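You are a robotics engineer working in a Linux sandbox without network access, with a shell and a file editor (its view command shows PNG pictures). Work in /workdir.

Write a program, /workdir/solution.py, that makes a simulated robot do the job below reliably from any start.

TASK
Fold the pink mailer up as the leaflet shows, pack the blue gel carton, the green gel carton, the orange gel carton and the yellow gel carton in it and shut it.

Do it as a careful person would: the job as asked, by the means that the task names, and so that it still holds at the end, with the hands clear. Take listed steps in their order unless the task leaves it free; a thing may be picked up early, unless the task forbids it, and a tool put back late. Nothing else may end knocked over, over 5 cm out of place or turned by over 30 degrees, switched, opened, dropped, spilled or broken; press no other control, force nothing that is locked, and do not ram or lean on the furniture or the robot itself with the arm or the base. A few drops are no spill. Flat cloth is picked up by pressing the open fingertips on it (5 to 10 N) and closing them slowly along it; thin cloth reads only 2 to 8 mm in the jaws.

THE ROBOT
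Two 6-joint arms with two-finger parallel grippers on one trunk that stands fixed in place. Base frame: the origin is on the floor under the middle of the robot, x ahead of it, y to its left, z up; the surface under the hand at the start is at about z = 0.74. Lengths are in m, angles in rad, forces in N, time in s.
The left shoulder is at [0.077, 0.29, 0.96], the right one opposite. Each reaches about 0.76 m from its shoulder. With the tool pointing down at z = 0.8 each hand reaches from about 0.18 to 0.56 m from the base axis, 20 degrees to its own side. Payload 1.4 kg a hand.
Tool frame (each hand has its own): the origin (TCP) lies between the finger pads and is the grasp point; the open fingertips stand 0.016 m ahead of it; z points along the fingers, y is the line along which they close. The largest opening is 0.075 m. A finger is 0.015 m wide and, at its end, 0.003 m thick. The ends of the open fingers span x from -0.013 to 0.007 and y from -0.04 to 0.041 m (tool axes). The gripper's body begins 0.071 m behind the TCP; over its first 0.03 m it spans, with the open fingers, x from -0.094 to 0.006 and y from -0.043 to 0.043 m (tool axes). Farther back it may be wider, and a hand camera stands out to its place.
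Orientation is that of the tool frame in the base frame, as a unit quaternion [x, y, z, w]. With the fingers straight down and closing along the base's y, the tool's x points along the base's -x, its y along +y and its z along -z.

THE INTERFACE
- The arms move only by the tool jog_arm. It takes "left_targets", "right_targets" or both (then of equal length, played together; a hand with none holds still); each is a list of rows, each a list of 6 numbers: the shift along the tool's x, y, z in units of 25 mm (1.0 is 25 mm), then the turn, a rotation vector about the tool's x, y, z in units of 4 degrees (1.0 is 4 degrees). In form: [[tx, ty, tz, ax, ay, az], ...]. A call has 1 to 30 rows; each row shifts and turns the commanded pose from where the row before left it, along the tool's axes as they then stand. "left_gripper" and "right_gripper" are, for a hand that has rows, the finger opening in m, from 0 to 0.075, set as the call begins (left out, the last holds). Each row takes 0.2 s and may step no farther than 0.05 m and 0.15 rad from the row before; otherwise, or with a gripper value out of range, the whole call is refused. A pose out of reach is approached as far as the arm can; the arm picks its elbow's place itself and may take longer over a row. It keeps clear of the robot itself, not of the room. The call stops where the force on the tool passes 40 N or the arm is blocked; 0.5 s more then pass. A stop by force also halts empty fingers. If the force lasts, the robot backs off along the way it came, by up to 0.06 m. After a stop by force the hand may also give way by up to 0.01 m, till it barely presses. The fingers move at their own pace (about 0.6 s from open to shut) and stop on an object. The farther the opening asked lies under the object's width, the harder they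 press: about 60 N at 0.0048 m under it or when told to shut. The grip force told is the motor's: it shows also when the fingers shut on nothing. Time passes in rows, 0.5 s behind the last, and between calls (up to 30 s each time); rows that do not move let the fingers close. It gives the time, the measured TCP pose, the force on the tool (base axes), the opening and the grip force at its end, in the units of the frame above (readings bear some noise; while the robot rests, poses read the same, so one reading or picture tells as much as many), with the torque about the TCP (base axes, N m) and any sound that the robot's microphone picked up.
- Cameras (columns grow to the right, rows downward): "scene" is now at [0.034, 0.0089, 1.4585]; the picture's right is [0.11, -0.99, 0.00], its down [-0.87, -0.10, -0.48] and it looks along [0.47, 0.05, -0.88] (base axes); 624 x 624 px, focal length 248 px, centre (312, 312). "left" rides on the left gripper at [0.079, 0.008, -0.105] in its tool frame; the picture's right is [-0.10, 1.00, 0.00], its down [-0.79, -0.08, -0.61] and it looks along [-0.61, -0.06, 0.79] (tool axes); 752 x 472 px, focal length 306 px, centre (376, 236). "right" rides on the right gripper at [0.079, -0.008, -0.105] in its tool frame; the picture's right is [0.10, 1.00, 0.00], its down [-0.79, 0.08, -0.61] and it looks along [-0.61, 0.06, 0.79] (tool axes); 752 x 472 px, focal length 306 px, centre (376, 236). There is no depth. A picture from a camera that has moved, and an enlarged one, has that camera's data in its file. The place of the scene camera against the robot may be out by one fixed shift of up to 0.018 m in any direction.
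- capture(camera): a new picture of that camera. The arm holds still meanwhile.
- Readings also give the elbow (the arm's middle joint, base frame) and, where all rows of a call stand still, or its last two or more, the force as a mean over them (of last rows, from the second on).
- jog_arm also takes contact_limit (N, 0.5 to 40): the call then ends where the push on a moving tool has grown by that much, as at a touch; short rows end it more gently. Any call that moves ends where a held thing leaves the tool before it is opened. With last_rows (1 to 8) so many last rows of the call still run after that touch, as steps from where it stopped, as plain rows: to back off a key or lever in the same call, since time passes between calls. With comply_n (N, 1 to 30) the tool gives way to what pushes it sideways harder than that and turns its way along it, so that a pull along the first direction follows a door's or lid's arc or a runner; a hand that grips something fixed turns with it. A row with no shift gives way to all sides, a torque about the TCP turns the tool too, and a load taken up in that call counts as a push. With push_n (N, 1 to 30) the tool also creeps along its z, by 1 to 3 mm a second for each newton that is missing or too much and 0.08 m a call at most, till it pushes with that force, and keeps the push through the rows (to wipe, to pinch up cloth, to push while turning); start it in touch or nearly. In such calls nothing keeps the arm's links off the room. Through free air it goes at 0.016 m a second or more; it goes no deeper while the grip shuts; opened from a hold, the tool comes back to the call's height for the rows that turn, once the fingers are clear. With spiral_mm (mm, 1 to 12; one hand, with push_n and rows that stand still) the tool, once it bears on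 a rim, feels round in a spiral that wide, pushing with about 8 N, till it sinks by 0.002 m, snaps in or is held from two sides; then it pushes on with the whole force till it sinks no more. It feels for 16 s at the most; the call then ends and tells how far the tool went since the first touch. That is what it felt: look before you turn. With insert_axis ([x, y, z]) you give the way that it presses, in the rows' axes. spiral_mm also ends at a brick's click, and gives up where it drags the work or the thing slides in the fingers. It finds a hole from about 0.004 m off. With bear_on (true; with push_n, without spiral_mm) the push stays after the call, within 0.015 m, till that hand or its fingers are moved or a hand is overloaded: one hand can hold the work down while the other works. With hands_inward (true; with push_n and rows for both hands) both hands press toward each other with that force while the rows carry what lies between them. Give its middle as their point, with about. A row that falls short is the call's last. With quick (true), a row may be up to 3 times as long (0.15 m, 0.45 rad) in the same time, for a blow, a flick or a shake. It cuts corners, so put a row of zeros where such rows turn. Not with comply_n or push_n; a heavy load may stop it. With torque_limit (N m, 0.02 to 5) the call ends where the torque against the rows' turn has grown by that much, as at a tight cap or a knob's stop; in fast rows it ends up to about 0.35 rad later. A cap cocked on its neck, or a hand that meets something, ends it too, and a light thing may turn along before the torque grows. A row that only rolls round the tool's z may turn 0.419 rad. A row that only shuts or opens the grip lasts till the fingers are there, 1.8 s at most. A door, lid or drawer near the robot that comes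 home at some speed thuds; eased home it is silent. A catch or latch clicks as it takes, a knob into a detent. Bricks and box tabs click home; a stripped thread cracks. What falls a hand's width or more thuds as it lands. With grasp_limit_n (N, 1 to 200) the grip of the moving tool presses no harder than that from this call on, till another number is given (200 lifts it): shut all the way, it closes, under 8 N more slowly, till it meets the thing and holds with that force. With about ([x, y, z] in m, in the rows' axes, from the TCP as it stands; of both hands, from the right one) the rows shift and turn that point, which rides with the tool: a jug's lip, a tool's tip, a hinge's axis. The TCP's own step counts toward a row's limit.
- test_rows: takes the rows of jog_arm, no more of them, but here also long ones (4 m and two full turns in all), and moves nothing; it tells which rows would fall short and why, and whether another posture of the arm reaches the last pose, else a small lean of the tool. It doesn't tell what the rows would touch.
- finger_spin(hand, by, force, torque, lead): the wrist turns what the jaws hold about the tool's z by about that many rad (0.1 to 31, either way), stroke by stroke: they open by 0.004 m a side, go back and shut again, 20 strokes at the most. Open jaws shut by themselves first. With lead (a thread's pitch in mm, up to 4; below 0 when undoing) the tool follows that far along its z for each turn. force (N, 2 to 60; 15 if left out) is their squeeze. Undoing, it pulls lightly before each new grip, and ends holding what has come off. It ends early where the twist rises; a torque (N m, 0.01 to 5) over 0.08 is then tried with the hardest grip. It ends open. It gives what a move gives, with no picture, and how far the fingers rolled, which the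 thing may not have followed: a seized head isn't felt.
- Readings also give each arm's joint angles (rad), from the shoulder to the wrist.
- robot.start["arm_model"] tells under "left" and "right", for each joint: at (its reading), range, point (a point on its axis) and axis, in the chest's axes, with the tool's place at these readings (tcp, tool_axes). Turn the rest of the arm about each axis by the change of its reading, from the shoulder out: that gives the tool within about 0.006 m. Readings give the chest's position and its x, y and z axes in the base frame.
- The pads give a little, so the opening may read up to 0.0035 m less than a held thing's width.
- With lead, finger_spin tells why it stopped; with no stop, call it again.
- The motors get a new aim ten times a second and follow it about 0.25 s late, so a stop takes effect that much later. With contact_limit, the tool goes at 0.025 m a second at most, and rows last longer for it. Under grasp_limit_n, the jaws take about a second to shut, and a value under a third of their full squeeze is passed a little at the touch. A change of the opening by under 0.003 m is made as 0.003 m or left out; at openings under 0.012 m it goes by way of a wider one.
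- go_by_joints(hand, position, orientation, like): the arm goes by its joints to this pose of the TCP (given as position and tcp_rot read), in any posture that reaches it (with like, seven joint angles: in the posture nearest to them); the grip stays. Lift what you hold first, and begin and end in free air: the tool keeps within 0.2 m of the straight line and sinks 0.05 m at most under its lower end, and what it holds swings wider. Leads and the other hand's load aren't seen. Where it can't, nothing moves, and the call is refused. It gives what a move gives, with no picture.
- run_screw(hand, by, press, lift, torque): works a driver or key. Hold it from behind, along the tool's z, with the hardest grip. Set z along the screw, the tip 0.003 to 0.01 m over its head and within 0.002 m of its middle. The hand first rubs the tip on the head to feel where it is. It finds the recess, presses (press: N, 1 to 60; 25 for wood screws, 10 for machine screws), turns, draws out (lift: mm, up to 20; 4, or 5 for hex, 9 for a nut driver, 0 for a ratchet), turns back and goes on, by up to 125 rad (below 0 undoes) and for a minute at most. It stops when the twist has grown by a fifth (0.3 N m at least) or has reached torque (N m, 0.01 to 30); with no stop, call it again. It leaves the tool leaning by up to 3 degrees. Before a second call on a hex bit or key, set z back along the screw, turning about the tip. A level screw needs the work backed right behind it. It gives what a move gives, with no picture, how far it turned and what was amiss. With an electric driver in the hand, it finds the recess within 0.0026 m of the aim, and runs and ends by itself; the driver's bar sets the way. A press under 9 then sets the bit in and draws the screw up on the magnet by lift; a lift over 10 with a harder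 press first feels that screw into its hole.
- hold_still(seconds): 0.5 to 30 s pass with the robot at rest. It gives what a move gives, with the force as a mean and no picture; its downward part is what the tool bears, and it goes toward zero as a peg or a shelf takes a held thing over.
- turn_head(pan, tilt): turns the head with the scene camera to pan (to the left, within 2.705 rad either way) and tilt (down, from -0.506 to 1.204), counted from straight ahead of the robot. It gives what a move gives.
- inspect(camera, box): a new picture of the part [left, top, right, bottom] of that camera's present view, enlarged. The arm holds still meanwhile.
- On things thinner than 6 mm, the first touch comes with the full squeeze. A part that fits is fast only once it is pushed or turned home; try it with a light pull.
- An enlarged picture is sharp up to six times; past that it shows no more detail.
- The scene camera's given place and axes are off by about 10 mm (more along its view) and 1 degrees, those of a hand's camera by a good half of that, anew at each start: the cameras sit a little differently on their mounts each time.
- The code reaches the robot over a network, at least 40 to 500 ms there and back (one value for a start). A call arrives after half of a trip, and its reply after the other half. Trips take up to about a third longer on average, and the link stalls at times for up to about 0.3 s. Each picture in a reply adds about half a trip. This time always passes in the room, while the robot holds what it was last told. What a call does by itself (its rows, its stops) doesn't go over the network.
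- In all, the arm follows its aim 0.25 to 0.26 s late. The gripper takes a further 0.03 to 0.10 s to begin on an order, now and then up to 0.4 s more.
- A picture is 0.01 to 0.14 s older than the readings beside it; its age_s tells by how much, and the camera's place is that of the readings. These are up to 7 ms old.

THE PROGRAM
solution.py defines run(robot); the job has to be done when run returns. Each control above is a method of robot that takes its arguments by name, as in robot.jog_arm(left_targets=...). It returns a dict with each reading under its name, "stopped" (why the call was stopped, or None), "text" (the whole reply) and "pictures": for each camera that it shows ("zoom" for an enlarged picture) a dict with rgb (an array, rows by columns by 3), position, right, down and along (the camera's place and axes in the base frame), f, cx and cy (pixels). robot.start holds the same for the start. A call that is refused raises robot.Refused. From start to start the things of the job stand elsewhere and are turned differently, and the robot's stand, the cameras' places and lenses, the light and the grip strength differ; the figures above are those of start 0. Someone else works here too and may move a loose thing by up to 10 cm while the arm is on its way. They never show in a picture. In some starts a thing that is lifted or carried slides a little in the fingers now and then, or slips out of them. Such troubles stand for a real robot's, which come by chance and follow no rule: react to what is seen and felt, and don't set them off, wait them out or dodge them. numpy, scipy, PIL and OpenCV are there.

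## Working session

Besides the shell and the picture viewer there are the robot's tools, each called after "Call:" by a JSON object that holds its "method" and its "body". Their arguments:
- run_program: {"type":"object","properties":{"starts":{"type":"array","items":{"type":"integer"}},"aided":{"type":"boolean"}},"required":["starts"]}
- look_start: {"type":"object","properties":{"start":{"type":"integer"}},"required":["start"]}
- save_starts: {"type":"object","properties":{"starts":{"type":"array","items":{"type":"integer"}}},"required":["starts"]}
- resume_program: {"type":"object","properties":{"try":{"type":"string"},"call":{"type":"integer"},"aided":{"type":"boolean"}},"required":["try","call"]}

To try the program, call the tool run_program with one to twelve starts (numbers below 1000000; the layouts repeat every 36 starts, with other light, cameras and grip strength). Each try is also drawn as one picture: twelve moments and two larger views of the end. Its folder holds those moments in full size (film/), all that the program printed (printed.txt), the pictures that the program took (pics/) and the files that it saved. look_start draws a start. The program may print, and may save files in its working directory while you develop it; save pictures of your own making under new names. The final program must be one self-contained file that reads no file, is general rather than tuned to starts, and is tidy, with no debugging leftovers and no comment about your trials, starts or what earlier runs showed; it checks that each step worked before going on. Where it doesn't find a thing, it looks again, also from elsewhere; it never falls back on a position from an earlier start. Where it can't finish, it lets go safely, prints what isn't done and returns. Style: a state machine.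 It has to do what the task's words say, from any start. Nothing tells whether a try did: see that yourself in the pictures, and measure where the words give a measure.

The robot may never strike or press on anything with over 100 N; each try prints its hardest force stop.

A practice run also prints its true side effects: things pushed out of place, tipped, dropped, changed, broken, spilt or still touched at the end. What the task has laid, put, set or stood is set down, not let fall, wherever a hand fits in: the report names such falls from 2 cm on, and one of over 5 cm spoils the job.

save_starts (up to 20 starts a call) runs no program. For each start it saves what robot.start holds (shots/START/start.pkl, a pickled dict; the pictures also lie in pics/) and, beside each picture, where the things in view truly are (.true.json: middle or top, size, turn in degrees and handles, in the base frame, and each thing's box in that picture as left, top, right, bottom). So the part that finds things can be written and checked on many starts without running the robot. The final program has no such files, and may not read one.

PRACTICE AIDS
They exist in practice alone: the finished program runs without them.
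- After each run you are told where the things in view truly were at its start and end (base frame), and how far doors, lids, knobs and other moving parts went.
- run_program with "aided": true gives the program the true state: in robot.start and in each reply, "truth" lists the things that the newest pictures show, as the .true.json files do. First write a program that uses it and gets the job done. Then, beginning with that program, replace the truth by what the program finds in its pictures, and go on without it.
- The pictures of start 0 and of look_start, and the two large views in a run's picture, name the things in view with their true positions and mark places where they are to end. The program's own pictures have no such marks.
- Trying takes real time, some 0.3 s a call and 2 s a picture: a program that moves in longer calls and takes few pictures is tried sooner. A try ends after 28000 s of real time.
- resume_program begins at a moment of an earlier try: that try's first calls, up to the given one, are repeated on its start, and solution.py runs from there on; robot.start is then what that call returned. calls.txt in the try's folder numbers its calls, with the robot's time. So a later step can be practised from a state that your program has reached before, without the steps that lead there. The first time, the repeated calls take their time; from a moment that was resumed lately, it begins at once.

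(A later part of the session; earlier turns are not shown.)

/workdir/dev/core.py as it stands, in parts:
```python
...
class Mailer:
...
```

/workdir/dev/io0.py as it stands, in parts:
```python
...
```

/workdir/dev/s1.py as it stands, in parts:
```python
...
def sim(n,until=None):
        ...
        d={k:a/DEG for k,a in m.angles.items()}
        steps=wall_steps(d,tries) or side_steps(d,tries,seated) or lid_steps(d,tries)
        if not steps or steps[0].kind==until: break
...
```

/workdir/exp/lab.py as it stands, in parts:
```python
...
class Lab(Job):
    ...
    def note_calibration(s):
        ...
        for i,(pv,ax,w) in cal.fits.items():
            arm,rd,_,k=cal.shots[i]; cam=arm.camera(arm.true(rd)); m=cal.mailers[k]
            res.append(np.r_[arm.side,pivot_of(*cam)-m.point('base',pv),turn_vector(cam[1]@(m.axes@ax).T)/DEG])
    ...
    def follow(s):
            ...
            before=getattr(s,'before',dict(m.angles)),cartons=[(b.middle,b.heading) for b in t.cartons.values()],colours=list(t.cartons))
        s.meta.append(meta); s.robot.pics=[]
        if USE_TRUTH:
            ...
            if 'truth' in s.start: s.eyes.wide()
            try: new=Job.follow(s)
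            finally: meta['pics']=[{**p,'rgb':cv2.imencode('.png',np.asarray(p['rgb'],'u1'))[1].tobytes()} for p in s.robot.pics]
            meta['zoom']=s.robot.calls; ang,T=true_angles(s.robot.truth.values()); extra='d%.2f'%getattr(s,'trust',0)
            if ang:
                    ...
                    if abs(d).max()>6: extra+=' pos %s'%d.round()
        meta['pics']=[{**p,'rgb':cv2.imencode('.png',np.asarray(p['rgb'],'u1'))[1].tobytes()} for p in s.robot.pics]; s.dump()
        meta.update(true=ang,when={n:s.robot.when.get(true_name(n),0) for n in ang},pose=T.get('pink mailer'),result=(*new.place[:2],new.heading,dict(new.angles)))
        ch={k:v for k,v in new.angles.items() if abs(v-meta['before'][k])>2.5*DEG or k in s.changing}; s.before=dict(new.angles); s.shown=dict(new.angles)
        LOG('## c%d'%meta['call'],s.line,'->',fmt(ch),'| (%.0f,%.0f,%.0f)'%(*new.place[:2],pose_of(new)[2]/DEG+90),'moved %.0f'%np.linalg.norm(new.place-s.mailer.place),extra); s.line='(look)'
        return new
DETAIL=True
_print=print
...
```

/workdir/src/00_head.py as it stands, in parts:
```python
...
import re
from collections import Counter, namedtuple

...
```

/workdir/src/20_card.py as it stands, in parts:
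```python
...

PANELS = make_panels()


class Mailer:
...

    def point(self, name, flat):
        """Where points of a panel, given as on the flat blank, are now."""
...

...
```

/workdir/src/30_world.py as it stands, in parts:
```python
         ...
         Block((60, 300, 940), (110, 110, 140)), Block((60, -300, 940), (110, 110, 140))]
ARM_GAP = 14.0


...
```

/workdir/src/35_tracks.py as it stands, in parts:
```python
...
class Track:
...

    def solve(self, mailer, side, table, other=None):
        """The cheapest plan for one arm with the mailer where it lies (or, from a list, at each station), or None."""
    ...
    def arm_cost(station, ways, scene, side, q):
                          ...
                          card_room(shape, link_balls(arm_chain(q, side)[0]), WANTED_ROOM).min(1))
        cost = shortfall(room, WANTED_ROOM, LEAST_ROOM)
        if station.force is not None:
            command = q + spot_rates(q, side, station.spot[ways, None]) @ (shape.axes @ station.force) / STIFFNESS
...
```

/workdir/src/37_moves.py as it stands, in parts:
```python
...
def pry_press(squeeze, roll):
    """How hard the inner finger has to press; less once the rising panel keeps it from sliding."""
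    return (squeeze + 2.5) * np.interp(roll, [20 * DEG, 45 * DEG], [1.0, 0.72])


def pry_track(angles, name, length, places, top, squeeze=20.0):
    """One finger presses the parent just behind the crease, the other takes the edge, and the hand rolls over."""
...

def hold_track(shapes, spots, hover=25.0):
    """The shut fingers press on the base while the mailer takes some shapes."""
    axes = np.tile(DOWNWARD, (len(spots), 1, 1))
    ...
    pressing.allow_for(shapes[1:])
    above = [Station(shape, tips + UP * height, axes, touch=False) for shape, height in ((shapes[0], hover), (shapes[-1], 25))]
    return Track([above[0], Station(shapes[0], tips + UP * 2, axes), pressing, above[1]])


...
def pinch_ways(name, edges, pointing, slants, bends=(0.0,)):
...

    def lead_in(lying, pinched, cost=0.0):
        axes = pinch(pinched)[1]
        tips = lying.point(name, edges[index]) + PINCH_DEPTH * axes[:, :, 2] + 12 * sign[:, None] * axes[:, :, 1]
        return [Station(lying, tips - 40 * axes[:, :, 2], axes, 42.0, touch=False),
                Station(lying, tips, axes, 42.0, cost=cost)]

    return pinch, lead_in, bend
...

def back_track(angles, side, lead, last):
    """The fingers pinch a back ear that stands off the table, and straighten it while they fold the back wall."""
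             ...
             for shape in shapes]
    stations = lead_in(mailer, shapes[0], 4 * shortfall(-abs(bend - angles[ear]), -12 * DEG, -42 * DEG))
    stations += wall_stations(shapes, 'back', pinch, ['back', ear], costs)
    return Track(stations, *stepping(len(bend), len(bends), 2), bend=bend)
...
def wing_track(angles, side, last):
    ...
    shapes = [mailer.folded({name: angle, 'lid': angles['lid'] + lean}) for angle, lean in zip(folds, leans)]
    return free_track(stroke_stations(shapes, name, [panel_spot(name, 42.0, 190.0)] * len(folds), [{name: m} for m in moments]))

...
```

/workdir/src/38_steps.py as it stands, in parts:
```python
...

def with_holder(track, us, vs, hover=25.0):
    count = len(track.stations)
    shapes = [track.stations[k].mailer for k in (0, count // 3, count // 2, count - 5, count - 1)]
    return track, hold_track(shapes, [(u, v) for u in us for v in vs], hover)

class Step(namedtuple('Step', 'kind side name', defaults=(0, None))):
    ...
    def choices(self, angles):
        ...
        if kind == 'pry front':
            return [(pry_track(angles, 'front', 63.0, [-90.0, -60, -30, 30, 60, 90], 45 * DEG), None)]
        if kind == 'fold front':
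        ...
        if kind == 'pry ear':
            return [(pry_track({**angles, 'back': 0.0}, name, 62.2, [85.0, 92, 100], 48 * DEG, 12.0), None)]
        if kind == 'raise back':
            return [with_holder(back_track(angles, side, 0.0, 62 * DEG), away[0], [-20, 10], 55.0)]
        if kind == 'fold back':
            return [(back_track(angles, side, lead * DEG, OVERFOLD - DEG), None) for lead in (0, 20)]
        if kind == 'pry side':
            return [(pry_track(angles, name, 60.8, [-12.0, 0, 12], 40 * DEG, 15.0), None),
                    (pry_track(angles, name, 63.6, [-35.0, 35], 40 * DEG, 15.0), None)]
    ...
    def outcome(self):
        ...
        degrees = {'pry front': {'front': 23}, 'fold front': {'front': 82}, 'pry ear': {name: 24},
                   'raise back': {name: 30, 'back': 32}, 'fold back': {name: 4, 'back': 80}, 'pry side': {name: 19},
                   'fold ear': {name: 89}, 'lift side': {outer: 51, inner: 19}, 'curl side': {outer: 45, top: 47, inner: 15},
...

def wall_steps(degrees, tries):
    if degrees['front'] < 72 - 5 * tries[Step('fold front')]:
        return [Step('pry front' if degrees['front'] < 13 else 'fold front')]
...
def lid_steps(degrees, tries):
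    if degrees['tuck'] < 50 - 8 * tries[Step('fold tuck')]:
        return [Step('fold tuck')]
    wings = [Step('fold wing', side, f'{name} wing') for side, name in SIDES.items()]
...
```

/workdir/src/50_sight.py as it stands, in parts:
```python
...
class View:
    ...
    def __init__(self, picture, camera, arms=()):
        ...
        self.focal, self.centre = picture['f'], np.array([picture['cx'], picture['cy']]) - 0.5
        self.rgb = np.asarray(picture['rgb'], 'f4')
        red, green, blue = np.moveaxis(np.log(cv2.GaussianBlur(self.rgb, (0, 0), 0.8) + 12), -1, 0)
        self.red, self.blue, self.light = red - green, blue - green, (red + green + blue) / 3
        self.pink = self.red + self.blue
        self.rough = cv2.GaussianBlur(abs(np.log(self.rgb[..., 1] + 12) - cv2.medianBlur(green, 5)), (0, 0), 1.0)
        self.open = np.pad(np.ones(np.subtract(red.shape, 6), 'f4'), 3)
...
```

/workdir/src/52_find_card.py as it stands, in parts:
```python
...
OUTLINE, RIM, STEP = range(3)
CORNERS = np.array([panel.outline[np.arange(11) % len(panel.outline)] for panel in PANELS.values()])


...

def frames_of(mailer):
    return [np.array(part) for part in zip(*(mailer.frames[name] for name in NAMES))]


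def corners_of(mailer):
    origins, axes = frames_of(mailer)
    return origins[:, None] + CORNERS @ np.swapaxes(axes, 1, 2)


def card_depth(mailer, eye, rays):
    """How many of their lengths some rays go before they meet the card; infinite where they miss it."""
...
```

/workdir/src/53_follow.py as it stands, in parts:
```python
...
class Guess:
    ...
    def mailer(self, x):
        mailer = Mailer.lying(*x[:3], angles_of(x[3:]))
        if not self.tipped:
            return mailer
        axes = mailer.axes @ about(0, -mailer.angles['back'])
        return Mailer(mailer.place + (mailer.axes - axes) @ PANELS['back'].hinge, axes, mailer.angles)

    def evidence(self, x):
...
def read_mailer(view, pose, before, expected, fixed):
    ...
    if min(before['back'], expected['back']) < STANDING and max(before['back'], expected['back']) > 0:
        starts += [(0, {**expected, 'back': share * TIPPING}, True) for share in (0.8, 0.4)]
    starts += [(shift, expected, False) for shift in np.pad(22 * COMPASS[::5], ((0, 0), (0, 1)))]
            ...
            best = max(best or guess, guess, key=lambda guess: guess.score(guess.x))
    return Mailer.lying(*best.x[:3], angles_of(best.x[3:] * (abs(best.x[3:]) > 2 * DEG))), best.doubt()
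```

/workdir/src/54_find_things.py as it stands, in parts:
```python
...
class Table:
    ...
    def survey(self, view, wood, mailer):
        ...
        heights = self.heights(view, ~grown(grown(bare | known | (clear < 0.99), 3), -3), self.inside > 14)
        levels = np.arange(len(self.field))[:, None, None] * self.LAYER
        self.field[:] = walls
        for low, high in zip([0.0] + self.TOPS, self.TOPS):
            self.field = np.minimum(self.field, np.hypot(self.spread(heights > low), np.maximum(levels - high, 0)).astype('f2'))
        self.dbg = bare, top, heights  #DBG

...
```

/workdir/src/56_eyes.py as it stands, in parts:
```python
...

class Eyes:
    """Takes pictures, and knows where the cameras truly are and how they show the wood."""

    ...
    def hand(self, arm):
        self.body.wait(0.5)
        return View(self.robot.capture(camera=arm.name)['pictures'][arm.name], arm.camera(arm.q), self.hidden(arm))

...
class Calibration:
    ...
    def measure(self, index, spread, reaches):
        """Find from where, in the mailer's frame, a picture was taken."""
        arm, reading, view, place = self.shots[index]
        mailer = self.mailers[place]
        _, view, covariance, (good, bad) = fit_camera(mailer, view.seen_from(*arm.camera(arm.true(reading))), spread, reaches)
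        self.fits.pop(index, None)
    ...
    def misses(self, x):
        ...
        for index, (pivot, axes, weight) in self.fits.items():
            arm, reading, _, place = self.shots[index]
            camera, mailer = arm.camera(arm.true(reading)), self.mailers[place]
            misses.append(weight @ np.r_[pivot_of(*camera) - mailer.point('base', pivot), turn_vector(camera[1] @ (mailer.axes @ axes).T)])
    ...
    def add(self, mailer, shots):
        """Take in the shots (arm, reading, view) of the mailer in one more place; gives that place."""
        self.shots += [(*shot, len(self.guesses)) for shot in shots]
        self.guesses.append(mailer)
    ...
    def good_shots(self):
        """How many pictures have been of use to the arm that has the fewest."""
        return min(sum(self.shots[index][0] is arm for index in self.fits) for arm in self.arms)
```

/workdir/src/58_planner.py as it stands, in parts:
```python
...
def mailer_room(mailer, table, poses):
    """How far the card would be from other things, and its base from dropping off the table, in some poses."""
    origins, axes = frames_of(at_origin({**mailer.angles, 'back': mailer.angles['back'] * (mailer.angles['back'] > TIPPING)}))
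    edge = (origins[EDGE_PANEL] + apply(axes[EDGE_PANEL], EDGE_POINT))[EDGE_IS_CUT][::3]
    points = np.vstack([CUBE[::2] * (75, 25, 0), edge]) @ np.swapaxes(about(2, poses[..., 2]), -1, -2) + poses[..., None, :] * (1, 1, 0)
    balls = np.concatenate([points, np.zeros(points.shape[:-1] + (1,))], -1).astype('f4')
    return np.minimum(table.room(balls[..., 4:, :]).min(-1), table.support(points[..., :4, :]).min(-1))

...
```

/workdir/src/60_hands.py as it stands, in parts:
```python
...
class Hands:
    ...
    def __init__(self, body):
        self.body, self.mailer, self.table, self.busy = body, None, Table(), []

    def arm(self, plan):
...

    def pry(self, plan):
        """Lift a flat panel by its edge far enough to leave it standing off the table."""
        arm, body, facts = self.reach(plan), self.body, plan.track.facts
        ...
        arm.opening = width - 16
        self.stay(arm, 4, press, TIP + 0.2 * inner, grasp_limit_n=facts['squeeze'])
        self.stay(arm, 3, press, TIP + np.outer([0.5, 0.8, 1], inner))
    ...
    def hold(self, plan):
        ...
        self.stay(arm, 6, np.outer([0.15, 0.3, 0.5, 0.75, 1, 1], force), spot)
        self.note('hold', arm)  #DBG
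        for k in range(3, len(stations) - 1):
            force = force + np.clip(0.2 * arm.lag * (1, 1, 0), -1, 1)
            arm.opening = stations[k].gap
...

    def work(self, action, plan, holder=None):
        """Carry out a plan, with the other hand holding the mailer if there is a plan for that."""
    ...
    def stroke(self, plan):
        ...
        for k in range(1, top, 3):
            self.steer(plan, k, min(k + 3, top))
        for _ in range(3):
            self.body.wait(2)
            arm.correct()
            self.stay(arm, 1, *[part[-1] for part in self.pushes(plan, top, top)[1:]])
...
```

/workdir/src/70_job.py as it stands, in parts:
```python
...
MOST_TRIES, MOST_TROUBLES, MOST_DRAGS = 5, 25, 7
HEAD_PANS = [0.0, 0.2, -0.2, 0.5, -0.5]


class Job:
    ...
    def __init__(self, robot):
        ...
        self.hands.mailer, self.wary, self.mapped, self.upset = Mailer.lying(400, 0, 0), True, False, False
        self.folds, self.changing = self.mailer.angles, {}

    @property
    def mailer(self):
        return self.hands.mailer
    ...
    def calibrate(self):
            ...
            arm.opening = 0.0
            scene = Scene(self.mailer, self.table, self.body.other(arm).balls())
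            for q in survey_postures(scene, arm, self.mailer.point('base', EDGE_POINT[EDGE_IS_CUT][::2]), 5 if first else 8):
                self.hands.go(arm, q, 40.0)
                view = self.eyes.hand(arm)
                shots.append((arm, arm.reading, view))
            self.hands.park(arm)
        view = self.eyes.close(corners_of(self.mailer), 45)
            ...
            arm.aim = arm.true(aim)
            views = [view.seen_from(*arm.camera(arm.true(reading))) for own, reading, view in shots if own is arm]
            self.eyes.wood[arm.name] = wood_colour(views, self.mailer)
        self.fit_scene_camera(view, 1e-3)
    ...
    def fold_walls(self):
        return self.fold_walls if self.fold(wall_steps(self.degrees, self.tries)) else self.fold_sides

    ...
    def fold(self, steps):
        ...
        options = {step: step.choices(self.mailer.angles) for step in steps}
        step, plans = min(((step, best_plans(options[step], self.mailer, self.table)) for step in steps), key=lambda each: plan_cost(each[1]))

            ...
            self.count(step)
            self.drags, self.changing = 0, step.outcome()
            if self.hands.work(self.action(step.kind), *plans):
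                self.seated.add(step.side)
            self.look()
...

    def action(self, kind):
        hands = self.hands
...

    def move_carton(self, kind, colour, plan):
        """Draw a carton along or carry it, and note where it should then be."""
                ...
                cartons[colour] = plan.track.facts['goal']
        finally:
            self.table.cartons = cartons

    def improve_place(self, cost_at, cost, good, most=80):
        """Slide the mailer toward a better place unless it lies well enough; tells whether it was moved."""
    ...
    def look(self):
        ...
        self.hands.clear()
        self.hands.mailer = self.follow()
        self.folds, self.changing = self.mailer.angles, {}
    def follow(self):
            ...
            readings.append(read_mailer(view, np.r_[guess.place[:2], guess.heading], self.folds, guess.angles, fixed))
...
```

```bash
cd /workdir && export OMP_NUM_THREADS=1; cat dev/t2.py dev/t1.py | head -70; ls runs/078_start7/pics | wc -l; for f in runs/07[3-8]*/notes.txt; do grep -A2 -E '^== fold wing' $f | grep -E '==|tip' | paste - - - | sed -E 's/ +/ /g; s/== fold wing//; s/x \[[^]]*\]//g' | cut -c1-150; done
```

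```text
"draw tracker results"
from ds import *
def fixed_of(seated): return [n for s in seated for n in (*ear_names(s),flap_names(s)[0],flap_names(s)[2])]
def draw(v,m,marks=True,k=2):
    im=cv2.resize(v.rgb.astype('u1')[...,::-1].copy(),None,fx=k,fy=k,interpolation=cv2.INTER_CUBIC)
    if m is not None:
        p,_,px,nr,kinds=edge_marks(m,v,True)
        st,S=edge_strengths(v,px,nr,kinds,2); g=(np.minimum(S,2)*np.exp(-(st/4)**2)).max(1)-1
        for q,kk,gg in zip(px,kinds,g):
            c=[(0,160,0),(255,0,0),(0,200,255)][kk]; q=tuple(((q+.5)*k).astype(int).tolist())
            cv2.circle(im,q,2,c if gg>-0.2 else (0,0,0),-1)
    return im
def crop(im,v,m,k=2):
    px=v.pixels(corners_of(m).reshape(-1,3))*k; a=np.maximum(px.min(0)-25,0).astype(int); b=(px.max(0)+25).astype(int)
    return im[a[1]:b[1],a[0]:b[0]]
def grid(rows,W=1500):
    out=[]
    for r in rows:
        h=max(i.shape[0] for i in r); x=np.hstack([np.pad(i,((0,h-i.shape[0]),(0,4),(0,0))) for i in r]); out.append(cv2.resize(x,(W,int(h*W/x.shape[1])),interpolation=cv2.INTER_AREA))
    return np.vstack(out)
if __name__=='__main__':
    rows=[]
    for a in sys.argv[1:]:
        pat,c=a.split(':'); l=get(pat,int(c)); v=views(l)[-1]; before=l['before']; exp={**before,**l['changing']}
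        m,d=read_mailer(v,np.array(l['prior'][:3]),before,exp,fixed_of(l['seated']))
        t=Mailer.lying(*l['result'][:3],{**l['result'][3],**l['true']})
        print(a,'est',fmt(m.angles),'\n true',fmt(t.angles),'\n exp',fmt(l['changing']))
        rows.append([crop(draw(v,x),v,t) for x in(None,m,t)])
    cv2.imwrite('/tmp/t2.png',grid(rows))
"evaluate tracker on dataset"
from ds import *
import multiprocessing as mp
def fixed_of(seated): return [n for s in seated for n in (*ear_names(s),flap_names(s)[0],flap_names(s)[2])]
def one(l):
    v=views(l)[-1]; before=l['before']; exp={**before,**l['changing']}
    t=time.process_time()
    m,d=read_mailer(v,np.array(l['prior'][:3]),before,exp,fixed_of(l['seated']))
    if d>0.25:
        g=search_mailer(views(l)[0],Mailer.lying(*l['prior'][:3],exp),np.arange(-48,49,4)*DEG)
        m,d=read_mailer(v,np.r_[g.place[:2],g.heading],before,exp,fixed_of(l['seated']))
    t=time.process_time()-t
    true={**l['result'][3],**l['true']}
    e=(joints_of(m.angles)-joints_of(true))/DEG
    p=np.r_[m.place[:2]-l['result'][:2],((m.heading-l['result'][2])/DEG+180)%360-180]
    return '%s c%d %-28s d%.2f %.1fs %s %s'%(l['run'],l['call'],l['line'][:28],d,t,p.round(0) if abs(p).max()>1.5 else '',' '.join('%s%s %.0f(%+.0f)'%(short(n),'' if l['when'].get(n,0)>=l['call'] else '?',a/DEG,x) for n,x,a in zip(JOINTS,e,joints_of(true)) if abs(x)>4))
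L=[l for p in sys.argv[1].split(',') for l in looks(p)]
if len(sys.argv)>2: L=[l for l in L if str(l['call']) in sys.argv[2].split(',')]
def f(i): return one(L[i])
with mp.Pool(2) as P:
    R=P.map(f,range(len(L)))
for r in R:
    if '(+' in r or '(-' in r or '[ ' in r[40:] or '[-' in r[40:] or float(r.split(' d0')[-1].split()[0])>0.15: print(r)
print(len(R))
352
 (right wing) RL 0.0 t1780	 tip [138.6 96. 117.4] z [-8.7 0. -5. ] 	 tip [-35. -30. 2.5] z [ 1.8 1. -9.8] 
 (left wing) LR 0.0 t1856	 tip [-138.6 96.1 117.3] z [ 9.4 1.7 -3.1] 	 tip [35. -0. 3.7] z [ 0. 4.1 -9.1] 
 (right wing) RL 0.0 t2092	 tip [138.6 97.5 116.5] z [-7.2 -1.7 -6.7] 	 tip [-0. -0. 3.7] z [-0. 4.1 -9.1] 
 (left wing) LR 0.1 t2188	 tip [-136.6 104.5 114. ] z [ 9.4 1.7 -3.1] 	 tip [ 35. -30. 2.5] z [-0. 2.1 -9.8] 
 (right wing) RL 0.0 t1936	 tip [137. 101.1 115.1] z [-7.2 -1.7 -6.7] 	 tip [-35. -30. 2.5] z [ 1.8 1. -9.8] 
 (left wing) LR 0.0 t2026	 tip [-138.6 93.7 117.6] z [ 8.7 -0. -5. ] 	 tip [35. 0. 3.7] z [-0. 4.1 -9.1] 
 (left wing) LR 0.0 t1871	 tip [-138.6 96.1 116.8] z [ 9.4 1.7 -3.1] 	 tip [35. -0. 3.7] z [ 0. 4.1 -9.1] 
 (right wing) RL 0.1 t1981	 tip [138.6 95.8 116.8] z [-9.4 1.7 -3.1] 	 tip [-35. -0. 3.2] z [ 0. 4.1 -9.1] 
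 (right wing) RL 0.4 t2190	 tip [135.3 49.1 123.5] z [-5.9 0. -8.1] 	 tip [0. 0. 3.1] z [ 2.2 3.4 -9.1] 
 (right wing) RL 0.0 t2470	 tip [138.6 95.8 116.7] z [-7.2 -1.7 -6.7] 	 tip [-35. -30. 2.5] z [ 1.8 1. -9.8] 
 (left wing) LR 0.1 t2562	 tip [-138.6 99. 115.5] z [ 8.7 3.8 -3.1] 	 tip [ 35. -30. 2.5] z [-0. 2.1 -9.8] 
```

```bash
cd /workdir/dev && export OMP_NUM_THREADS=1; cat ds.py; python3 - <<'E'
from ds import *
for l in looks('078_start7')[-14:]:
    r=l['result'][3]; print(l['call'],l['line'][:22],' '.join('%s %.0f/%.0f%s'%(short(n),r[n]/DEG,l['true'].get(n,np.nan)/DEG,'' if l['when'].get(n,0)>=l['call'] else '?') for n in('lid','tuck','right wing','left wing')))
E
python3 t2.py 078_start7:912 >/dev/null
```

```text
"dataset of looks"
import sys,pickle,glob,os,json,time
sys.path.insert(0,'/workdir/dev')
from core import *
from io0 import load
np.set_printoptions(suppress=True,precision=1,linewidth=200)
def short(k): return k.replace('left ','L').replace('right ','R').replace(' ear','E').replace('front','F').replace('back','B').replace('outer','o').replace('inner','i').replace('top','t').replace('wing','w')
def fmt(a): return ' '.join('%s=%.0f'%(short(k),v/DEG) for k,v in a.items())
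def looks(pat):
    for run in sorted(glob.glob('/workdir/runs/%s*'%pat)):
        if not os.path.exists(run+'/meta.pkl'): continue
        M=pickle.load(open(run+'/meta.pkl','rb')); L=M['looks']; last=None
        calls=[int(l.split()[0]) for l in open(run+'/calls.txt') if l.split()[3] in('capture','inspect')]
        fs=sorted((f for f in glob.glob(run+'/pics/*.png') if '/000_' not in f),key=lambda f:int(os.path.basename(f).split('_')[0]))
        files=dict(zip(calls[::-1],fs[::-1]))
        for l in L:
            if l['call']==last or 'result' not in l: continue
            last=l['call']; l['run']=os.path.basename(run).replace('_start','s'); l['M']=M
            l['load']=(lambda l=l:[{**p,'rgb':cv2.imdecode(np.frombuffer(p['rgb'],'u1'),1)} for p in l['pics']]) if 'pics' in l else (lambda l=l,files=files:[load(files[l[k]]) for k in('wide','zoom')])
            yield l
def views(l):
    return [View(p,l['camera'],l['hidden']) for p in l['load']()]
def get(pat,call): return [l for l in looks(pat) if l['call']==call][0]Traceback (most recent call last):
  File "<stdin>", line 2, in <module>
TypeError: 'generator' object is not subscriptable
```

View /tmp/t2.png

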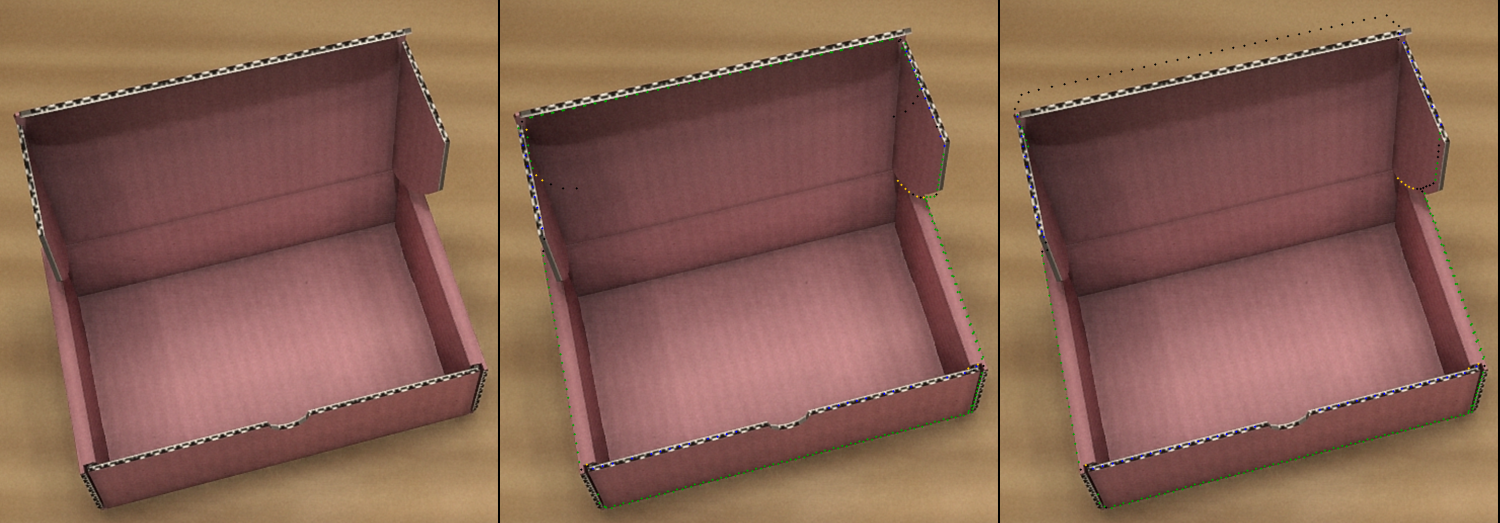

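```bash
cd /workdir && cat dev/ed.py && cp -r src /tmp/src_078 && python3 - <<'E'
import sys; sys.path.insert(0,'dev')
from ed import *
# memory
sub('src/50_sight.py',"""        self.rgb = np.asarray(picture['rgb'], 'f4')
        red, green, blue = np.moveaxis(np.log(cv2.GaussianBlur(self.rgb, (0, 0), 0.8) + 12), -1, 0)""",
"""        self.rgb = picture['rgb']  #DBG
        rgb = np.asarray(picture['rgb'], 'f4')
        red, green, blue = np.moveaxis(np.log(cv2.GaussianBlur(rgb, (0, 0), 0.8) + 12), -1, 0)""",
"np.log(self.rgb[..., 1] + 12)","np.log(rgb[..., 1] + 12)")
sub('src/56_eyes.py',"""class Eyes:
""","""class Shot(namedtuple('Shot', 'arm reading picture camera hidden')):
    \"\"\"A picture by a hand's camera.\"\"\"

    def view(self):
        \"\"\"The picture as seen from where that camera is now known to have been.\"\"\"
        return View(self.picture, self.camera, self.hidden).seen_from(*self.arm.camera(self.arm.true(self.reading)))


class Eyes:
""",
"""        return View(self.robot.capture(camera=arm.name)['pictures'][arm.name], arm.camera(arm.q), self.hidden(arm))""",
"""        picture = self.robot.capture(camera=arm.name)['pictures'][arm.name]
        return Shot(arm, arm.reading, picture, arm.camera(arm.q), self.hidden(arm))""",
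"""        arm, reading, view, place = self.shots[index]
        mailer = self.mailers[place]
        _, view, covariance, (good, bad) = fit_camera(mailer, view.seen_from(*arm.camera(arm.true(reading))), spread, reaches)""",
"""        shot, place = self.shots[index]
        mailer = self.mailers[place]
        _, view, covariance, (good, bad) = fit_camera(mailer, shot.view(), spread, reaches)""",
"""            arm, reading, _, place = self.shots[index]
            camera, mailer = arm.camera(arm.true(reading)), self.mailers[place]""",
"""            shot, place = self.shots[index]
            camera, mailer = shot.arm.camera(shot.arm.true(shot.reading)), self.mailers[place]""",
"""Take in the shots (arm, reading, view) of the mailer in one more place; gives that place.\"\"\"
        self.shots += [(*shot, len(self.guesses)) for shot in shots]""",
"""Take in some shots of the mailer in one more place; gives that place.\"\"\"
        self.shots += [(shot, len(self.guesses)) for shot in shots]""",
"self.shots[index][0] is arm","self.shots[index][0].arm is arm")
sub('src/70_job.py',"""                view = self.eyes.hand(arm)
                shots.append((arm, arm.reading, view))
""","""                shots.append(self.eyes.hand(arm))
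""","""            views = [view.seen_from(*arm.camera(arm.true(reading))) for own, reading, view in shots if own is arm]
            self.eyes.wood[arm.name] = wood_colour(views, self.mailer)""",
"""            self.eyes.wood[arm.name] = wood_colour((shot.view() for shot in shots if shot.arm is arm), self.mailer)""",
"self.carton_in(self.eyes.hand(arm), arm.name, colour)\n        self.note","self.carton_in(self.eyes.hand(arm).view(), arm.name, colour)\n        self.note",
"found = self.carton_in(self.eyes.hand(arm), arm.name, colour)","found = self.carton_in(self.eyes.hand(arm).view(), arm.name, colour)")
sub('src/54_find_things.py',"""        levels = np.arange(len(self.field))[:, None, None] * self.LAYER
        self.field[:] = walls
        for low, high in zip([0.0] + self.TOPS, self.TOPS):
            self.field = np.minimum(self.field, np.hypot(self.spread(heights > low), np.maximum(levels - high, 0)).astype('f2'))
""","""        spreads = [self.spread(heights > low) for low in [0.0] + self.TOPS[:-1]]
        for layer in range(len(self.field)):
            self.field[layer] = np.min([walls] + [np.hypot(spread, max(layer * self.LAYER - top, 0))
                                                  for spread, top in zip(spreads, self.TOPS)], axis=0)
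""")
sub('exp/lab.py',"arm,rd,_,k=cal.shots[i];","(arm,rd,*_),k=cal.shots[i];",
"""            finally: meta['pics']=[{**p,'rgb':cv2.imencode('.png',np.asarray(p['rgb'],'u1'))[1].tobytes()} for p in s.robot.pics]
""","""            finally:
                meta['files']=[{**p,'rgb':'look%d_%d.png'%(meta['call'],k)} for k,p in enumerate(s.robot.pics)]
                for p,f in zip(s.robot.pics,meta['files']): cv2.imwrite(f['rgb'],np.asarray(p['rgb'],'u1')[...,::-1])
""","""        meta['pics']=[{**p,'rgb':cv2.imencode('.png',np.asarray(p['rgb'],'u1'))[1].tobytes()} for p in s.robot.pics]; s.dump()
""","""        s.dump()
""")
sub('dev/ds.py',"""            yield l""","""            if 'files' in l: l['load']=lambda l=l,run=run:[{**p,'rgb':cv2.imread(run+'/'+p['rgb'])[...,::-1].copy()} for p in l['files']]
            yield l""")
E
python3 - <<'E'
import pickle
s=pickle.load(open('/workdir/shots/7/start.pkl','rb')); print(s['pictures']['left']['rgb'].dtype)
E
df -h /workdir | tail -1; du -sh runs
```

```text
def sub(p,*pairs):
    p='/workdir/'+p; s=open(p).read()
    for a,b in zip(pairs[::2],pairs[1::2]):
        assert a in s,(p,a); s=s.replace(a,b)
    open(p,'w').write(s)
def cut(p,a,b,new=''):
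    p='/workdir/'+p; s=open(p).read(); i=s.index(a); j=s.index(b,i) if b else len(s); open(p,'w').write(s[:i]+new+s[j:])
uint8
/dev/vda        252G  3.7G   78G   5% /
2.1G	runs
```

```bash
cd /workdir && cat dev/pr.py; python3 dev/pr.py '07[5-8]*' | head -50
```

```text
import glob,re,sys,numpy as np
for f in sorted(glob.glob('/workdir/runs/%s/notes.txt'%sys.argv[1])):
    L=open(f).read().split('\n')
    for i,l in enumerate(L):
        if l.startswith('== pry'):
            B=[]
            for x in L[i+1:]:
                B.append(x)
                if x.startswith(('##','==')): break
            sh=[x for x in B if x.startswith((' shut',' roll'))]
            if not sh: continue
            g=re.findall(r'\[([^\]]*)\]',B[0]); z=np.array(g[1].split(),float); x=np.array(g[2].split(),float)
            lag=re.search(r'lag (\S+) (\S+) (\S+)',sh[0]).groups()
            print(f.split('/')[3].replace('_start','s'),l[7:l.index(' t',10)].replace('(middle) ','').replace(' back ear','').replace(' inner',''),'lean %+.0f'%(np.degrees(np.arcsin(x[2]/10))),'lag',*lag,'gaps',*[re.search(r'gap (\S+)',s)[1][:2] for s in sh],re.search(r'-> ([^|]*)',B[-1])[1] if '->' in B[-1] else '')
075s0 front L 0.3 lean -15 lag -2 -5 -2 gaps 61 58 57 55 F=23 
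075s0 ear (left) L 0.1 lean -15 lag -4 -3 -2 gaps 63 57 56 56 LBE=26 
075s0 ear (left) L 0.1 lean -15 lag -4 -6 -2 gaps 62 57 57 57 LBE=32 
075s0 side (left) L 0.1 lean -7 lag -3 -4 -2 gaps 66 61 60 59 Li=20 
075s0 side (right) R 0.1 lean -15 lag 4 -4 -3 gaps 62 58 57 56 Ri=19 
077s12 front L 0.3 lean -7 lag -2 -6 -1 gaps 59 58 58 57 F=23 
077s12 ear (left) L 0.2 lean -22 lag -3 -4 -2 gaps 63 57 57 57 LBE=26 
077s15 front L 0.3 lean -7 lag -5 -3 0 gaps 64 60 58 58 F=23 
077s15 ear (left) L 0.2 lean -15 lag -4 -3 -1 gaps 63 60 58 57 LBE=26 
077s2 front L 0.3 lean -15 lag -2 -8 -4 gaps 58 58 58 58 F=23 
077s2 ear (right) R 0.2 lean -22 lag 2 -2 -1 gaps 63 60 58 56 RBE=27 
077s20 front L 0.3 lean -7 lag -5 -3 -1 gaps 65 61 58 58 F=23 
077s20 ear (left) L 0.2 lean -15 lag -4 -4 -1 gaps 61 58 57 56 LBE=26 
077s31 front L 0.3 lean -15 lag -4 -8 0 gaps 62 60 58 58 F=23 
077s31 ear (left) L 0.3 lean -22 lag -3 -3 -1 gaps 62 62 58 57 LBE=25 
078s1 front L 0.3 lean -15 lag -2 -9 -1 gaps 54 50 F=0 
078s1 front L 0.3 lean -15 lag 0 -8 -1 gaps 55 51 F=0 
078s1 front L 0.3 lean -15 lag -3 -8 -2 gaps 53 50 F=0 
078s1 front L 0.3 lean -15 lag -3 -8 -2 gaps 54 51 F=2 
078s1 front L 0.3 lean -15 lag -2 -7 -2 gaps 56 50 F=0 
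078s4 front L 0.3 lean -15 lag -2 -6 -1 gaps 58 58 58 56 F=24 
078s4 ear (left) L 0.2 lean -22 lag -3 -2 -1 gaps 64 59 56 56 LBE=25 
078s4 side (right) R 0.2 lean -22 lag 2 -3 -1 gaps 60 59 56 56 Ri=19 
078s4 side (left) L 0.1 lean -7 lag -2 -1 -1 gaps 65 65 60 59 Li=19 
078s5 front L 0.3 lean -15 lag -3 -4 -3 gaps 57 57 57 57 F=22 
078s5 ear (right) L 0.3 lean +15 lag 2 4 -0 gaps 63 58 57 55 RBE=26 
078s7 front L 0.3 lean -15 lag -3 -8 -1 gaps 57 57 57 54 F=22 
078s7 ear (left) R 0.2 lean -15 lag -3 -0 1 gaps 60 58 58 52 LBE=26 
078s7 side (right) R 0.1 lean -15 lag 3 -2 -2 gaps 64 58 58 58 Ri=20 
078s7 side (left) R 0.2 lean -15 lag -4 -2 0 gaps 59 58 56 56 Li=19 
078s8 front L 0.4 lean -7 lag -4 -4 -0 gaps 65 65 59 58 F=24 
078s8 ear (right) R 0.2 lean -22 lag 3 -1 -3 gaps 57 57 57 53 RBE=25 
078s8 side (left) L 0.1 lean -15 lag -3 -5 -1 gaps 65 61 59 59 Li=19 
078s8 side (right) R 0.2 lean -15 lag 2 -4 -1 gaps 60 58 57 56 Ri=18 
078s9 front L 0.3 lean -7 lag -2 -3 -0 gaps 63 60 58 58 F=23 
078s9 ear (left) L 0.2 lean -15 lag -4 -2 0 gaps 64 52 48 LBE=-0 
078s9 ear (left) L 0.2 lean -15 lag -4 -3 -0 gaps 64 59 56 56 LBE=25 
```

```bash
cd /workdir && python3 - <<'E'
import sys; sys.path.insert(0,'dev')
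from ed import *
# pry
sub('src/37_moves.py',"return (squeeze + 2.5) * np.interp","return (1.2 * squeeze + 4) * np.interp",
"def pry_track(angles, name, length, places, top, squeeze=20.0):","def pry_track(angles, name, length, places, top, squeeze):")
sub('src/38_steps.py',"30, 60, 90], 45 * DEG), None)]","30, 60, 90], 45 * DEG, 17.0), None)]","48 * DEG, 12.0)","48 * DEG, 11.0)","40 * DEG, 15.0)","40 * DEG, 14.0)")
sub('src/60_hands.py',"    def pry(self, plan):\n        \"\"\"Lift a flat panel by its edge far enough to leave it standing off the table.\"\"\"",
"    def pry(self, plan, share):\n        \"\"\"Lift a flat panel by its edge, with some share of the usual squeeze, till it stays off the table.\"\"\"",
"grasp_limit_n=facts['squeeze'])","grasp_limit_n=share * facts['squeeze'])")
# platform
sub('src/30_world.py',"""ARM_GAP = 14.0
""","""SHELF = Block((30, 0, 845), (276, 880, 120))  # the part of the trunk that overhangs the table
ARM_GAP = 14.0
""")
sub('src/20_card.py',"""    def point(self, name, flat):""","""    def tipped(self):
        \"\"\"The mailer tipped over backward, so that its back wall lies on the table.\"\"\"
        axes = self.axes @ about(0, -self.angles['back'])
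        return Mailer(self.place + (self.axes - axes) @ PANELS['back'].hinge, axes, self.angles)

    def corners(self):
        return np.array([self.point(name, corners) for name, corners in zip(PANELS, CORNERS)])

    def point(self, name, flat):""","""PANELS = make_panels()
""","""PANELS = make_panels()
CORNERS = np.array([panel.outline[np.arange(11) % len(panel.outline)] for panel in PANELS.values()])
""")
sub('src/20_card.py',"""    def corners(self):
        return np.array([self.point(name, corners) for name, corners in zip(PANELS, CORNERS)])

""","")
sub('src/52_find_card.py',"CORNERS = np.array([panel.outline[np.arange(11) % len(panel.outline)] for panel in PANELS.values()])\n","",
"""def frames_of(mailer):
    return [np.array(part) for part in zip(*(mailer.frames[name] for name in NAMES))]


def corners_of(mailer):
    origins, axes = frames_of(mailer)
    return origins[:, None] + CORNERS @ np.swapaxes(axes, 1, 2)


""","")
open('src/20_card.py','a').write('''

def frames_of(mailer):
    return [np.array(part) for part in zip(*(mailer.frames[name] for name in PANELS))]


def corners_of(mailer):
    origins, axes = frames_of(mailer)
    return origins[:, None] + CORNERS @ np.swapaxes(axes, 1, 2)
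''')
sub('src/35_tracks.py',"""        \"\"\"What it costs that the arm comes near things, that a push comes near its limits or the table's edge.\"\"\"""",
"""        \"\"\"What it costs that the arm or the card comes near things, and that a push comes near its limits or the table's edge.\"\"\"""",
"""        cost = shortfall(room, WANTED_ROOM, LEAST_ROOM)
        if station""","""        cost = shortfall(np.minimum(room, SHELF.room(corners_of(shape) @ np.eye(3, 4)).min()), WANTED_ROOM, LEAST_ROOM)
        if station""",
"""    def solve(self, mailer""","""    def shun(self, plans):
        \"\"\"Make those ways dearer that are like the ways of some plans.\"\"\"
        for plan in plans:
            for k, station in enumerate(self.stations):
                index = k * len(plan.ways) // len(self.stations)
                old, way = plan.track.stations[index], plan.ways[index]
                shifts, turns = station.tcp - old.tcp[way], (station.axes - old.axes[way]).reshape(-1, 9)
                self.cost[k] += 0.2 * np.exp(-((shifts / 40) ** 2).sum(1) - ((turns / 0.5) ** 2).sum(1))

    def solve(self, mailer""")
sub('src/58_planner.py',"""    return np.minimum(table.room(balls[..., 4:, :]).min(-1), table.support(points[..., :4, :]).min(-1))""",
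"""    room = np.minimum(table.room(balls[..., 4:, :]), SHELF.room(balls[..., 4:, :]))
    return np.minimum(room.min(-1), table.support(points[..., :4, :]).min(-1))""",
"""    origins, axes = frames_of(at_origin({**mailer.angles, 'back': mailer.angles['back'] * (mailer.angles['back'] > TIPPING)}))
""","""    origins, axes = frames_of(at_origin({**mailer.angles, 'back': mailer.angles['back'] * (mailer.angles['back'] > TIPPING)}))
""")
# tipped
sub('src/53_follow.py',"""        if not self.tipped:
            return mailer
        axes = mailer.axes @ about(0, -mailer.angles['back'])
        return Mailer(mailer.place + (mailer.axes - axes) @ PANELS['back'].hinge, axes, mailer.angles)
""","""        return mailer.tipped() if self.tipped else mailer
""","""with its base set flat, and the share of its edges that are missing.\"\"\"""","""with its base set flat; whether it is tipped; and how much of it is missing.\"\"\"""",
"""* (abs(best.x[3:]) > 2 * DEG))), best.doubt()""","""* (abs(best.x[3:]) > 2 * DEG))), best.tipped, best.doubt()""",
"""for share in (0.8, 0.4)]""","""for share in (0.8, 0.4)]""")
E
grep -n "read_mailer" -r src dev/*.py exp/*.py | cut -c1-120
```

```text
src/53_follow.py:91:def read_mailer(view, pose, before, expected, fixed):
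src/70_job.py:250:            readings.append(read_mailer(view, np.r_[guess.place[:2], guess.heading], self.folds, guess
dev/core.py:1764:def read_mailer(view, pose, before, expected, fixed):
dev/core.py:2878:            readings.append(read_mailer(view, np.r_[guess.place[:2], guess.heading], self.folds, guess.
dev/t1.py:8:    m,d=read_mailer(v,np.array(l['prior'][:3]),before,exp,fixed_of(l['seated']))
dev/t1.py:11:        m,d=read_mailer(v,np.r_[g.place[:2],g.heading],before,exp,fixed_of(l['seated']))
dev/t2.py:25:        m,d=read_mailer(v,np.array(l['prior'][:3]),before,exp,fixed_of(l['seated']))
```

```bash
cd /workdir && python3 - <<'E'
import sys; sys.path.insert(0,'dev')
from ed import *
sub('src/37_moves.py',"""    def lead_in(lying, pinched, cost=0.0):
        axes = pinch(pinched)[1]
        tips = lying.point(name, edges[index]) + PINCH_DEPTH * axes[:, :, 2] + 12 * sign[:, None] * axes[:, :, 1]
        return [Station(lying, tips - 40 * axes[:, :, 2], axes, 42.0, touch=False),
                Station(lying, tips, axes, 42.0, cost=cost)]
""","""    def lead_in(lying, pinched, cost=0.0, below=9.0):
        axes, gap = pinch(pinched)[1], below + 33
        tips = lying.point(name, edges[index]) + PINCH_DEPTH * axes[:, :, 2] + (gap / 2 - below) * sign[:, None] * axes[:, :, 1]
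        return [Station(lying, tips - 40 * axes[:, :, 2], axes, gap, touch=False), Station(lying, tips, axes, gap, cost=cost)]
""","""    stations = lead_in(mailer, shapes[0], 4 * shortfall(-abs(bend - angles[ear]), -12 * DEG, -42 * DEG))
""","""    below = 9 + 30 * np.sin(max(angles[ear], 0)) * (angles['back'] > TIPPING)
    stations = lead_in(mailer, shapes[0], 4 * shortfall(-abs(bend - angles[ear]), -12 * DEG, -42 * DEG) + toll, below)
""","def back_track(angles, side, lead, last):","def back_track(angles, side, lead, last, toll=0.0):",
"[panel_spot(name, 42.0, 190.0)]","[panel_spot(name, 43.0, 183.0)]",
"""def hold_track(shapes, spots, hover=25.0):
    \"\"\"The shut fingers press on the base while the mailer takes some shapes.\"\"\"""",
"""def hold_track(shapes, spots, may_tip=False):
    \"\"\"The shut fingers press on the base while the mailer takes some shapes.\"\"\"""",
"""    above = [Station(shape, tips + UP * height, axes, touch=False) for shape, height in ((shapes[0], hover), (shapes[-1], 25))]
    return Track([above[0], Station(shapes[0], tips + UP * 2, axes), pressing, above[1]])
""","""    above = Station(shapes[0].tipped() if may_tip else shapes[0], tips + UP * (25 + 30 * may_tip), axes, touch=False)
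    return Track([above, Station(shapes[0], tips + UP * 2, axes), pressing, Station(shapes[-1], tips + UP * 25, axes, touch=False)])
""")
sub('src/38_steps.py',"def with_holder(track, us, vs, hover=25.0):","def with_holder(track, us, vs, may_tip=False):",
"for v in vs], hover)","for v in vs], may_tip)",
"""            return [with_holder(back_track(angles, side, 0.0, 62 * DEG), away[0], [-20, 10], 55.0)]
""","""            return [with_holder(back_track(angles, side, 0.0, last * DEG, toll), away[0], [-20, 10, 25], True)
                    for last, toll in ((76, 0.0), (62, 2.5))]
        if kind == 'press base':
            return [(hold_track([at_origin(angles)], [(u, v) for u in (-60, 0, 60) for v in (10, 25)], True), None)]
""","{name: 30, 'back': 32}","{name: 22, 'back': 37}, 'press base': {}",
"def wall_steps(degrees, tries):\n","def wall_steps(degrees, tries, tipped):\n    if tipped and degrees['back'] > TIPPING / DEG:\n        return [Step('press base')]\n",
"    if degrees['tuck'] < 50 - 8 * tries[Step('fold tuck')]:\n","    repeats = tries[Step('fold tuck')]\n    if degrees['tuck'] < 50 - 8 * repeats or degrees['lid'] > 5 * repeats - 12:\n")
sub('src/60_hands.py',"""        self.body, self.mailer, self.table, self.busy = body, None, Table(), []
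""","""        self.body, self.mailer, self.tipped, self.table, self.busy = body, None, False, Table(), []

    @property
    def shape(self):
        return self.mailer.tipped() if self.tipped else self.mailer
""","""        scene = Scene(self.mailer, self.table, self.body.other(arm).balls())
        self.body.move(arm, timed""","""        scene = Scene(self.shape, self.table, self.body.other(arm).balls())
        self.body.move(arm, timed""",
"""        self.note('hold', arm)  #DBG
""","""        self.note('hold', arm)  #DBG
        self.tipped = False
""","""    def work(self, action""","""    def press(self, plan):
        self.hold(plan)
        self.unhold(plan)

    def work(self, action""",
"""            self.steer(plan, k, min(k + 3, top))
        for _ in range(3):""","""            self.steer(plan, k, min(k + 3, top))
            if np.linalg.norm(arm.lag) > 16:
                raise Trouble('the panel does not give way')
        for _ in range(3):""")
sub('src/70_job.py',"wall_steps(self.degrees, self.tries)","wall_steps(self.degrees, self.tries, self.hands.tipped)",
"self.folds, self.changing = self.mailer.angles, {}\n\n    @property\n    def mailer","self.folds, self.changing, self.earlier = self.mailer.angles, {}, defaultdict(list)\n\n    @property\n    def mailer",
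"""        step, plans = min(((step""","""        for step in steps:
            for work, _ in options[step]:
                work.shun(self.earlier[step])
        step, plans = min(((step""",
"""            self.drags, self.changing = 0, step.outcome()
            if self.hands.work(self.action(step.kind), *plans):""","""            self.drags, self.changing = 0, step.outcome()
            self.earlier[step].append(plans[0])
            if self.hands.work(self.action(step), *plans):""",
"self.hands.mailer = self.follow()","self.hands.mailer, self.hands.tipped = self.follow()",
"""            mailer, doubt = min(readings, key=lambda reading: reading[1])""","""            mailer, tipped, doubt = min(readings, key=lambda reading: reading[2])""",
"""                return mailer
        raise Trouble('the mailer cannot""","""                return mailer, tipped
        raise Trouble('the mailer cannot""",
"""\"\"\"The mailer as the scene camera shows it; where it isn't as thought, the whole table is searched for it.\"\"\"""",
"""\"\"\"The mailer as the scene camera shows it, and whether it is tipped; where it isn't as thought, it is searched for.\"\"\"""",
"agreement(self.mailer, view or self.eyes.close(corners_of(self.mailer), 30))","agreement(self.hands.shape, view or self.eyes.close(corners_of(self.hands.shape), 30))",
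"HEAD_PANS = [0.0, 0.2, -0.2, 0.5, -0.5]","HEAD_PANS = [0.0, 0.2, -0.2, 0.5, -0.5]\nSQUEEZE_SHARES = [1.0, 0.75, 1.2, 0.6, 0.9]")
cut('src/70_job.py',"    def action(self, kind):","    def move_carton",'''    def action(self, step):
        hands = self.hands
        if step.kind.startswith('pry'):
            return lambda plan: hands.pry(plan, SQUEEZE_SHARES[self.tries[step] - 1])
        if step.kind == 'curl side':
            return lambda plan: hands.overfold(plan, 35)
        return {'fold front': hands.overfold, 'raise back': hands.overfold, 'fold back': hands.overfold,
                'fold tuck': hands.overfold, 'roll first side': hands.roll, 'roll side': hands.roll, 'seat side': hands.roll,
                'press base': hands.press, 'close': hands.close}.get(step.kind, hands.stroke)

''')
sub('src/00_head.py',"Counter, namedtuple","Counter, defaultdict, namedtuple")
sub('exp/lab.py',"try: new=Job.follow(s)","try: new,tipped=Job.follow(s)","extra='d%.2f'%getattr(s,'trust',0)","extra='d%.2f'%getattr(s,'trust',0)+' TIPPED'*tipped","        return new\n","        return new,tipped\n","        s.meta.append(meta); s.robot.pics=[]","        s.meta.append(meta); s.robot.pics=[]; tipped=False")
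sub('dev/t1.py',"m,d=read_mailer","m,_,d=read_mailer"); sub('dev/t2.py',"m,d=read_mailer","m,_,d=read_mailer"); sub('dev/s1.py',"wall_steps(d,tries)","wall_steps(d,tries,False)")
E
cat > /tmp/lags.py <<'E'
import glob,re,numpy as np,collections
D=collections.defaultdict(list)
for f in sorted(glob.glob('/workdir/runs/07[3-8]*/notes.txt')):
    kind=None
    for l in open(f):
        if l.startswith('=='):
            kind=' '.join(l.split()[1:3]); D[kind].append(0)
        m=re.match(r' at \d+ .* lag (\S+) (\S+) (\S+)',l)
        if m and kind: D[kind][-1]=max(D[kind][-1],np.linalg.norm([float(x) for x in m.groups()]))
for k,v in D.items():
    if max(v): print(k,sorted(int(x) for x in v if x))
E
python3 /tmp/lags.py
```

```text
roll first [6, 7, 8, 10, 11, 11]
lift side [2, 2, 2, 2, 2, 2, 3, 3, 4]
curl side [3, 3, 3, 3, 3, 4, 4, 5, 6]
roll side [4, 5, 7, 8, 10]
seat side [1, 1, 2]
fold tuck [3, 3, 5, 5, 5]
fold wing [3, 3, 4, 4, 5, 5, 5, 6, 7, 7, 21]
close (middle) [11, 14, 17]
fold front [3, 3, 3, 4, 5, 5, 7, 7, 8, 12, 19]
raise back [2, 2, 3, 3, 3, 3, 3, 4, 4, 5, 6, 6, 7, 8, 12]
fold back [4, 7, 7, 7, 8, 10, 10, 11, 13]
fold ear [2, 2, 2, 3, 3, 3, 3, 4, 4, 4, 4, 4, 4, 5, 5, 5, 5]
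```

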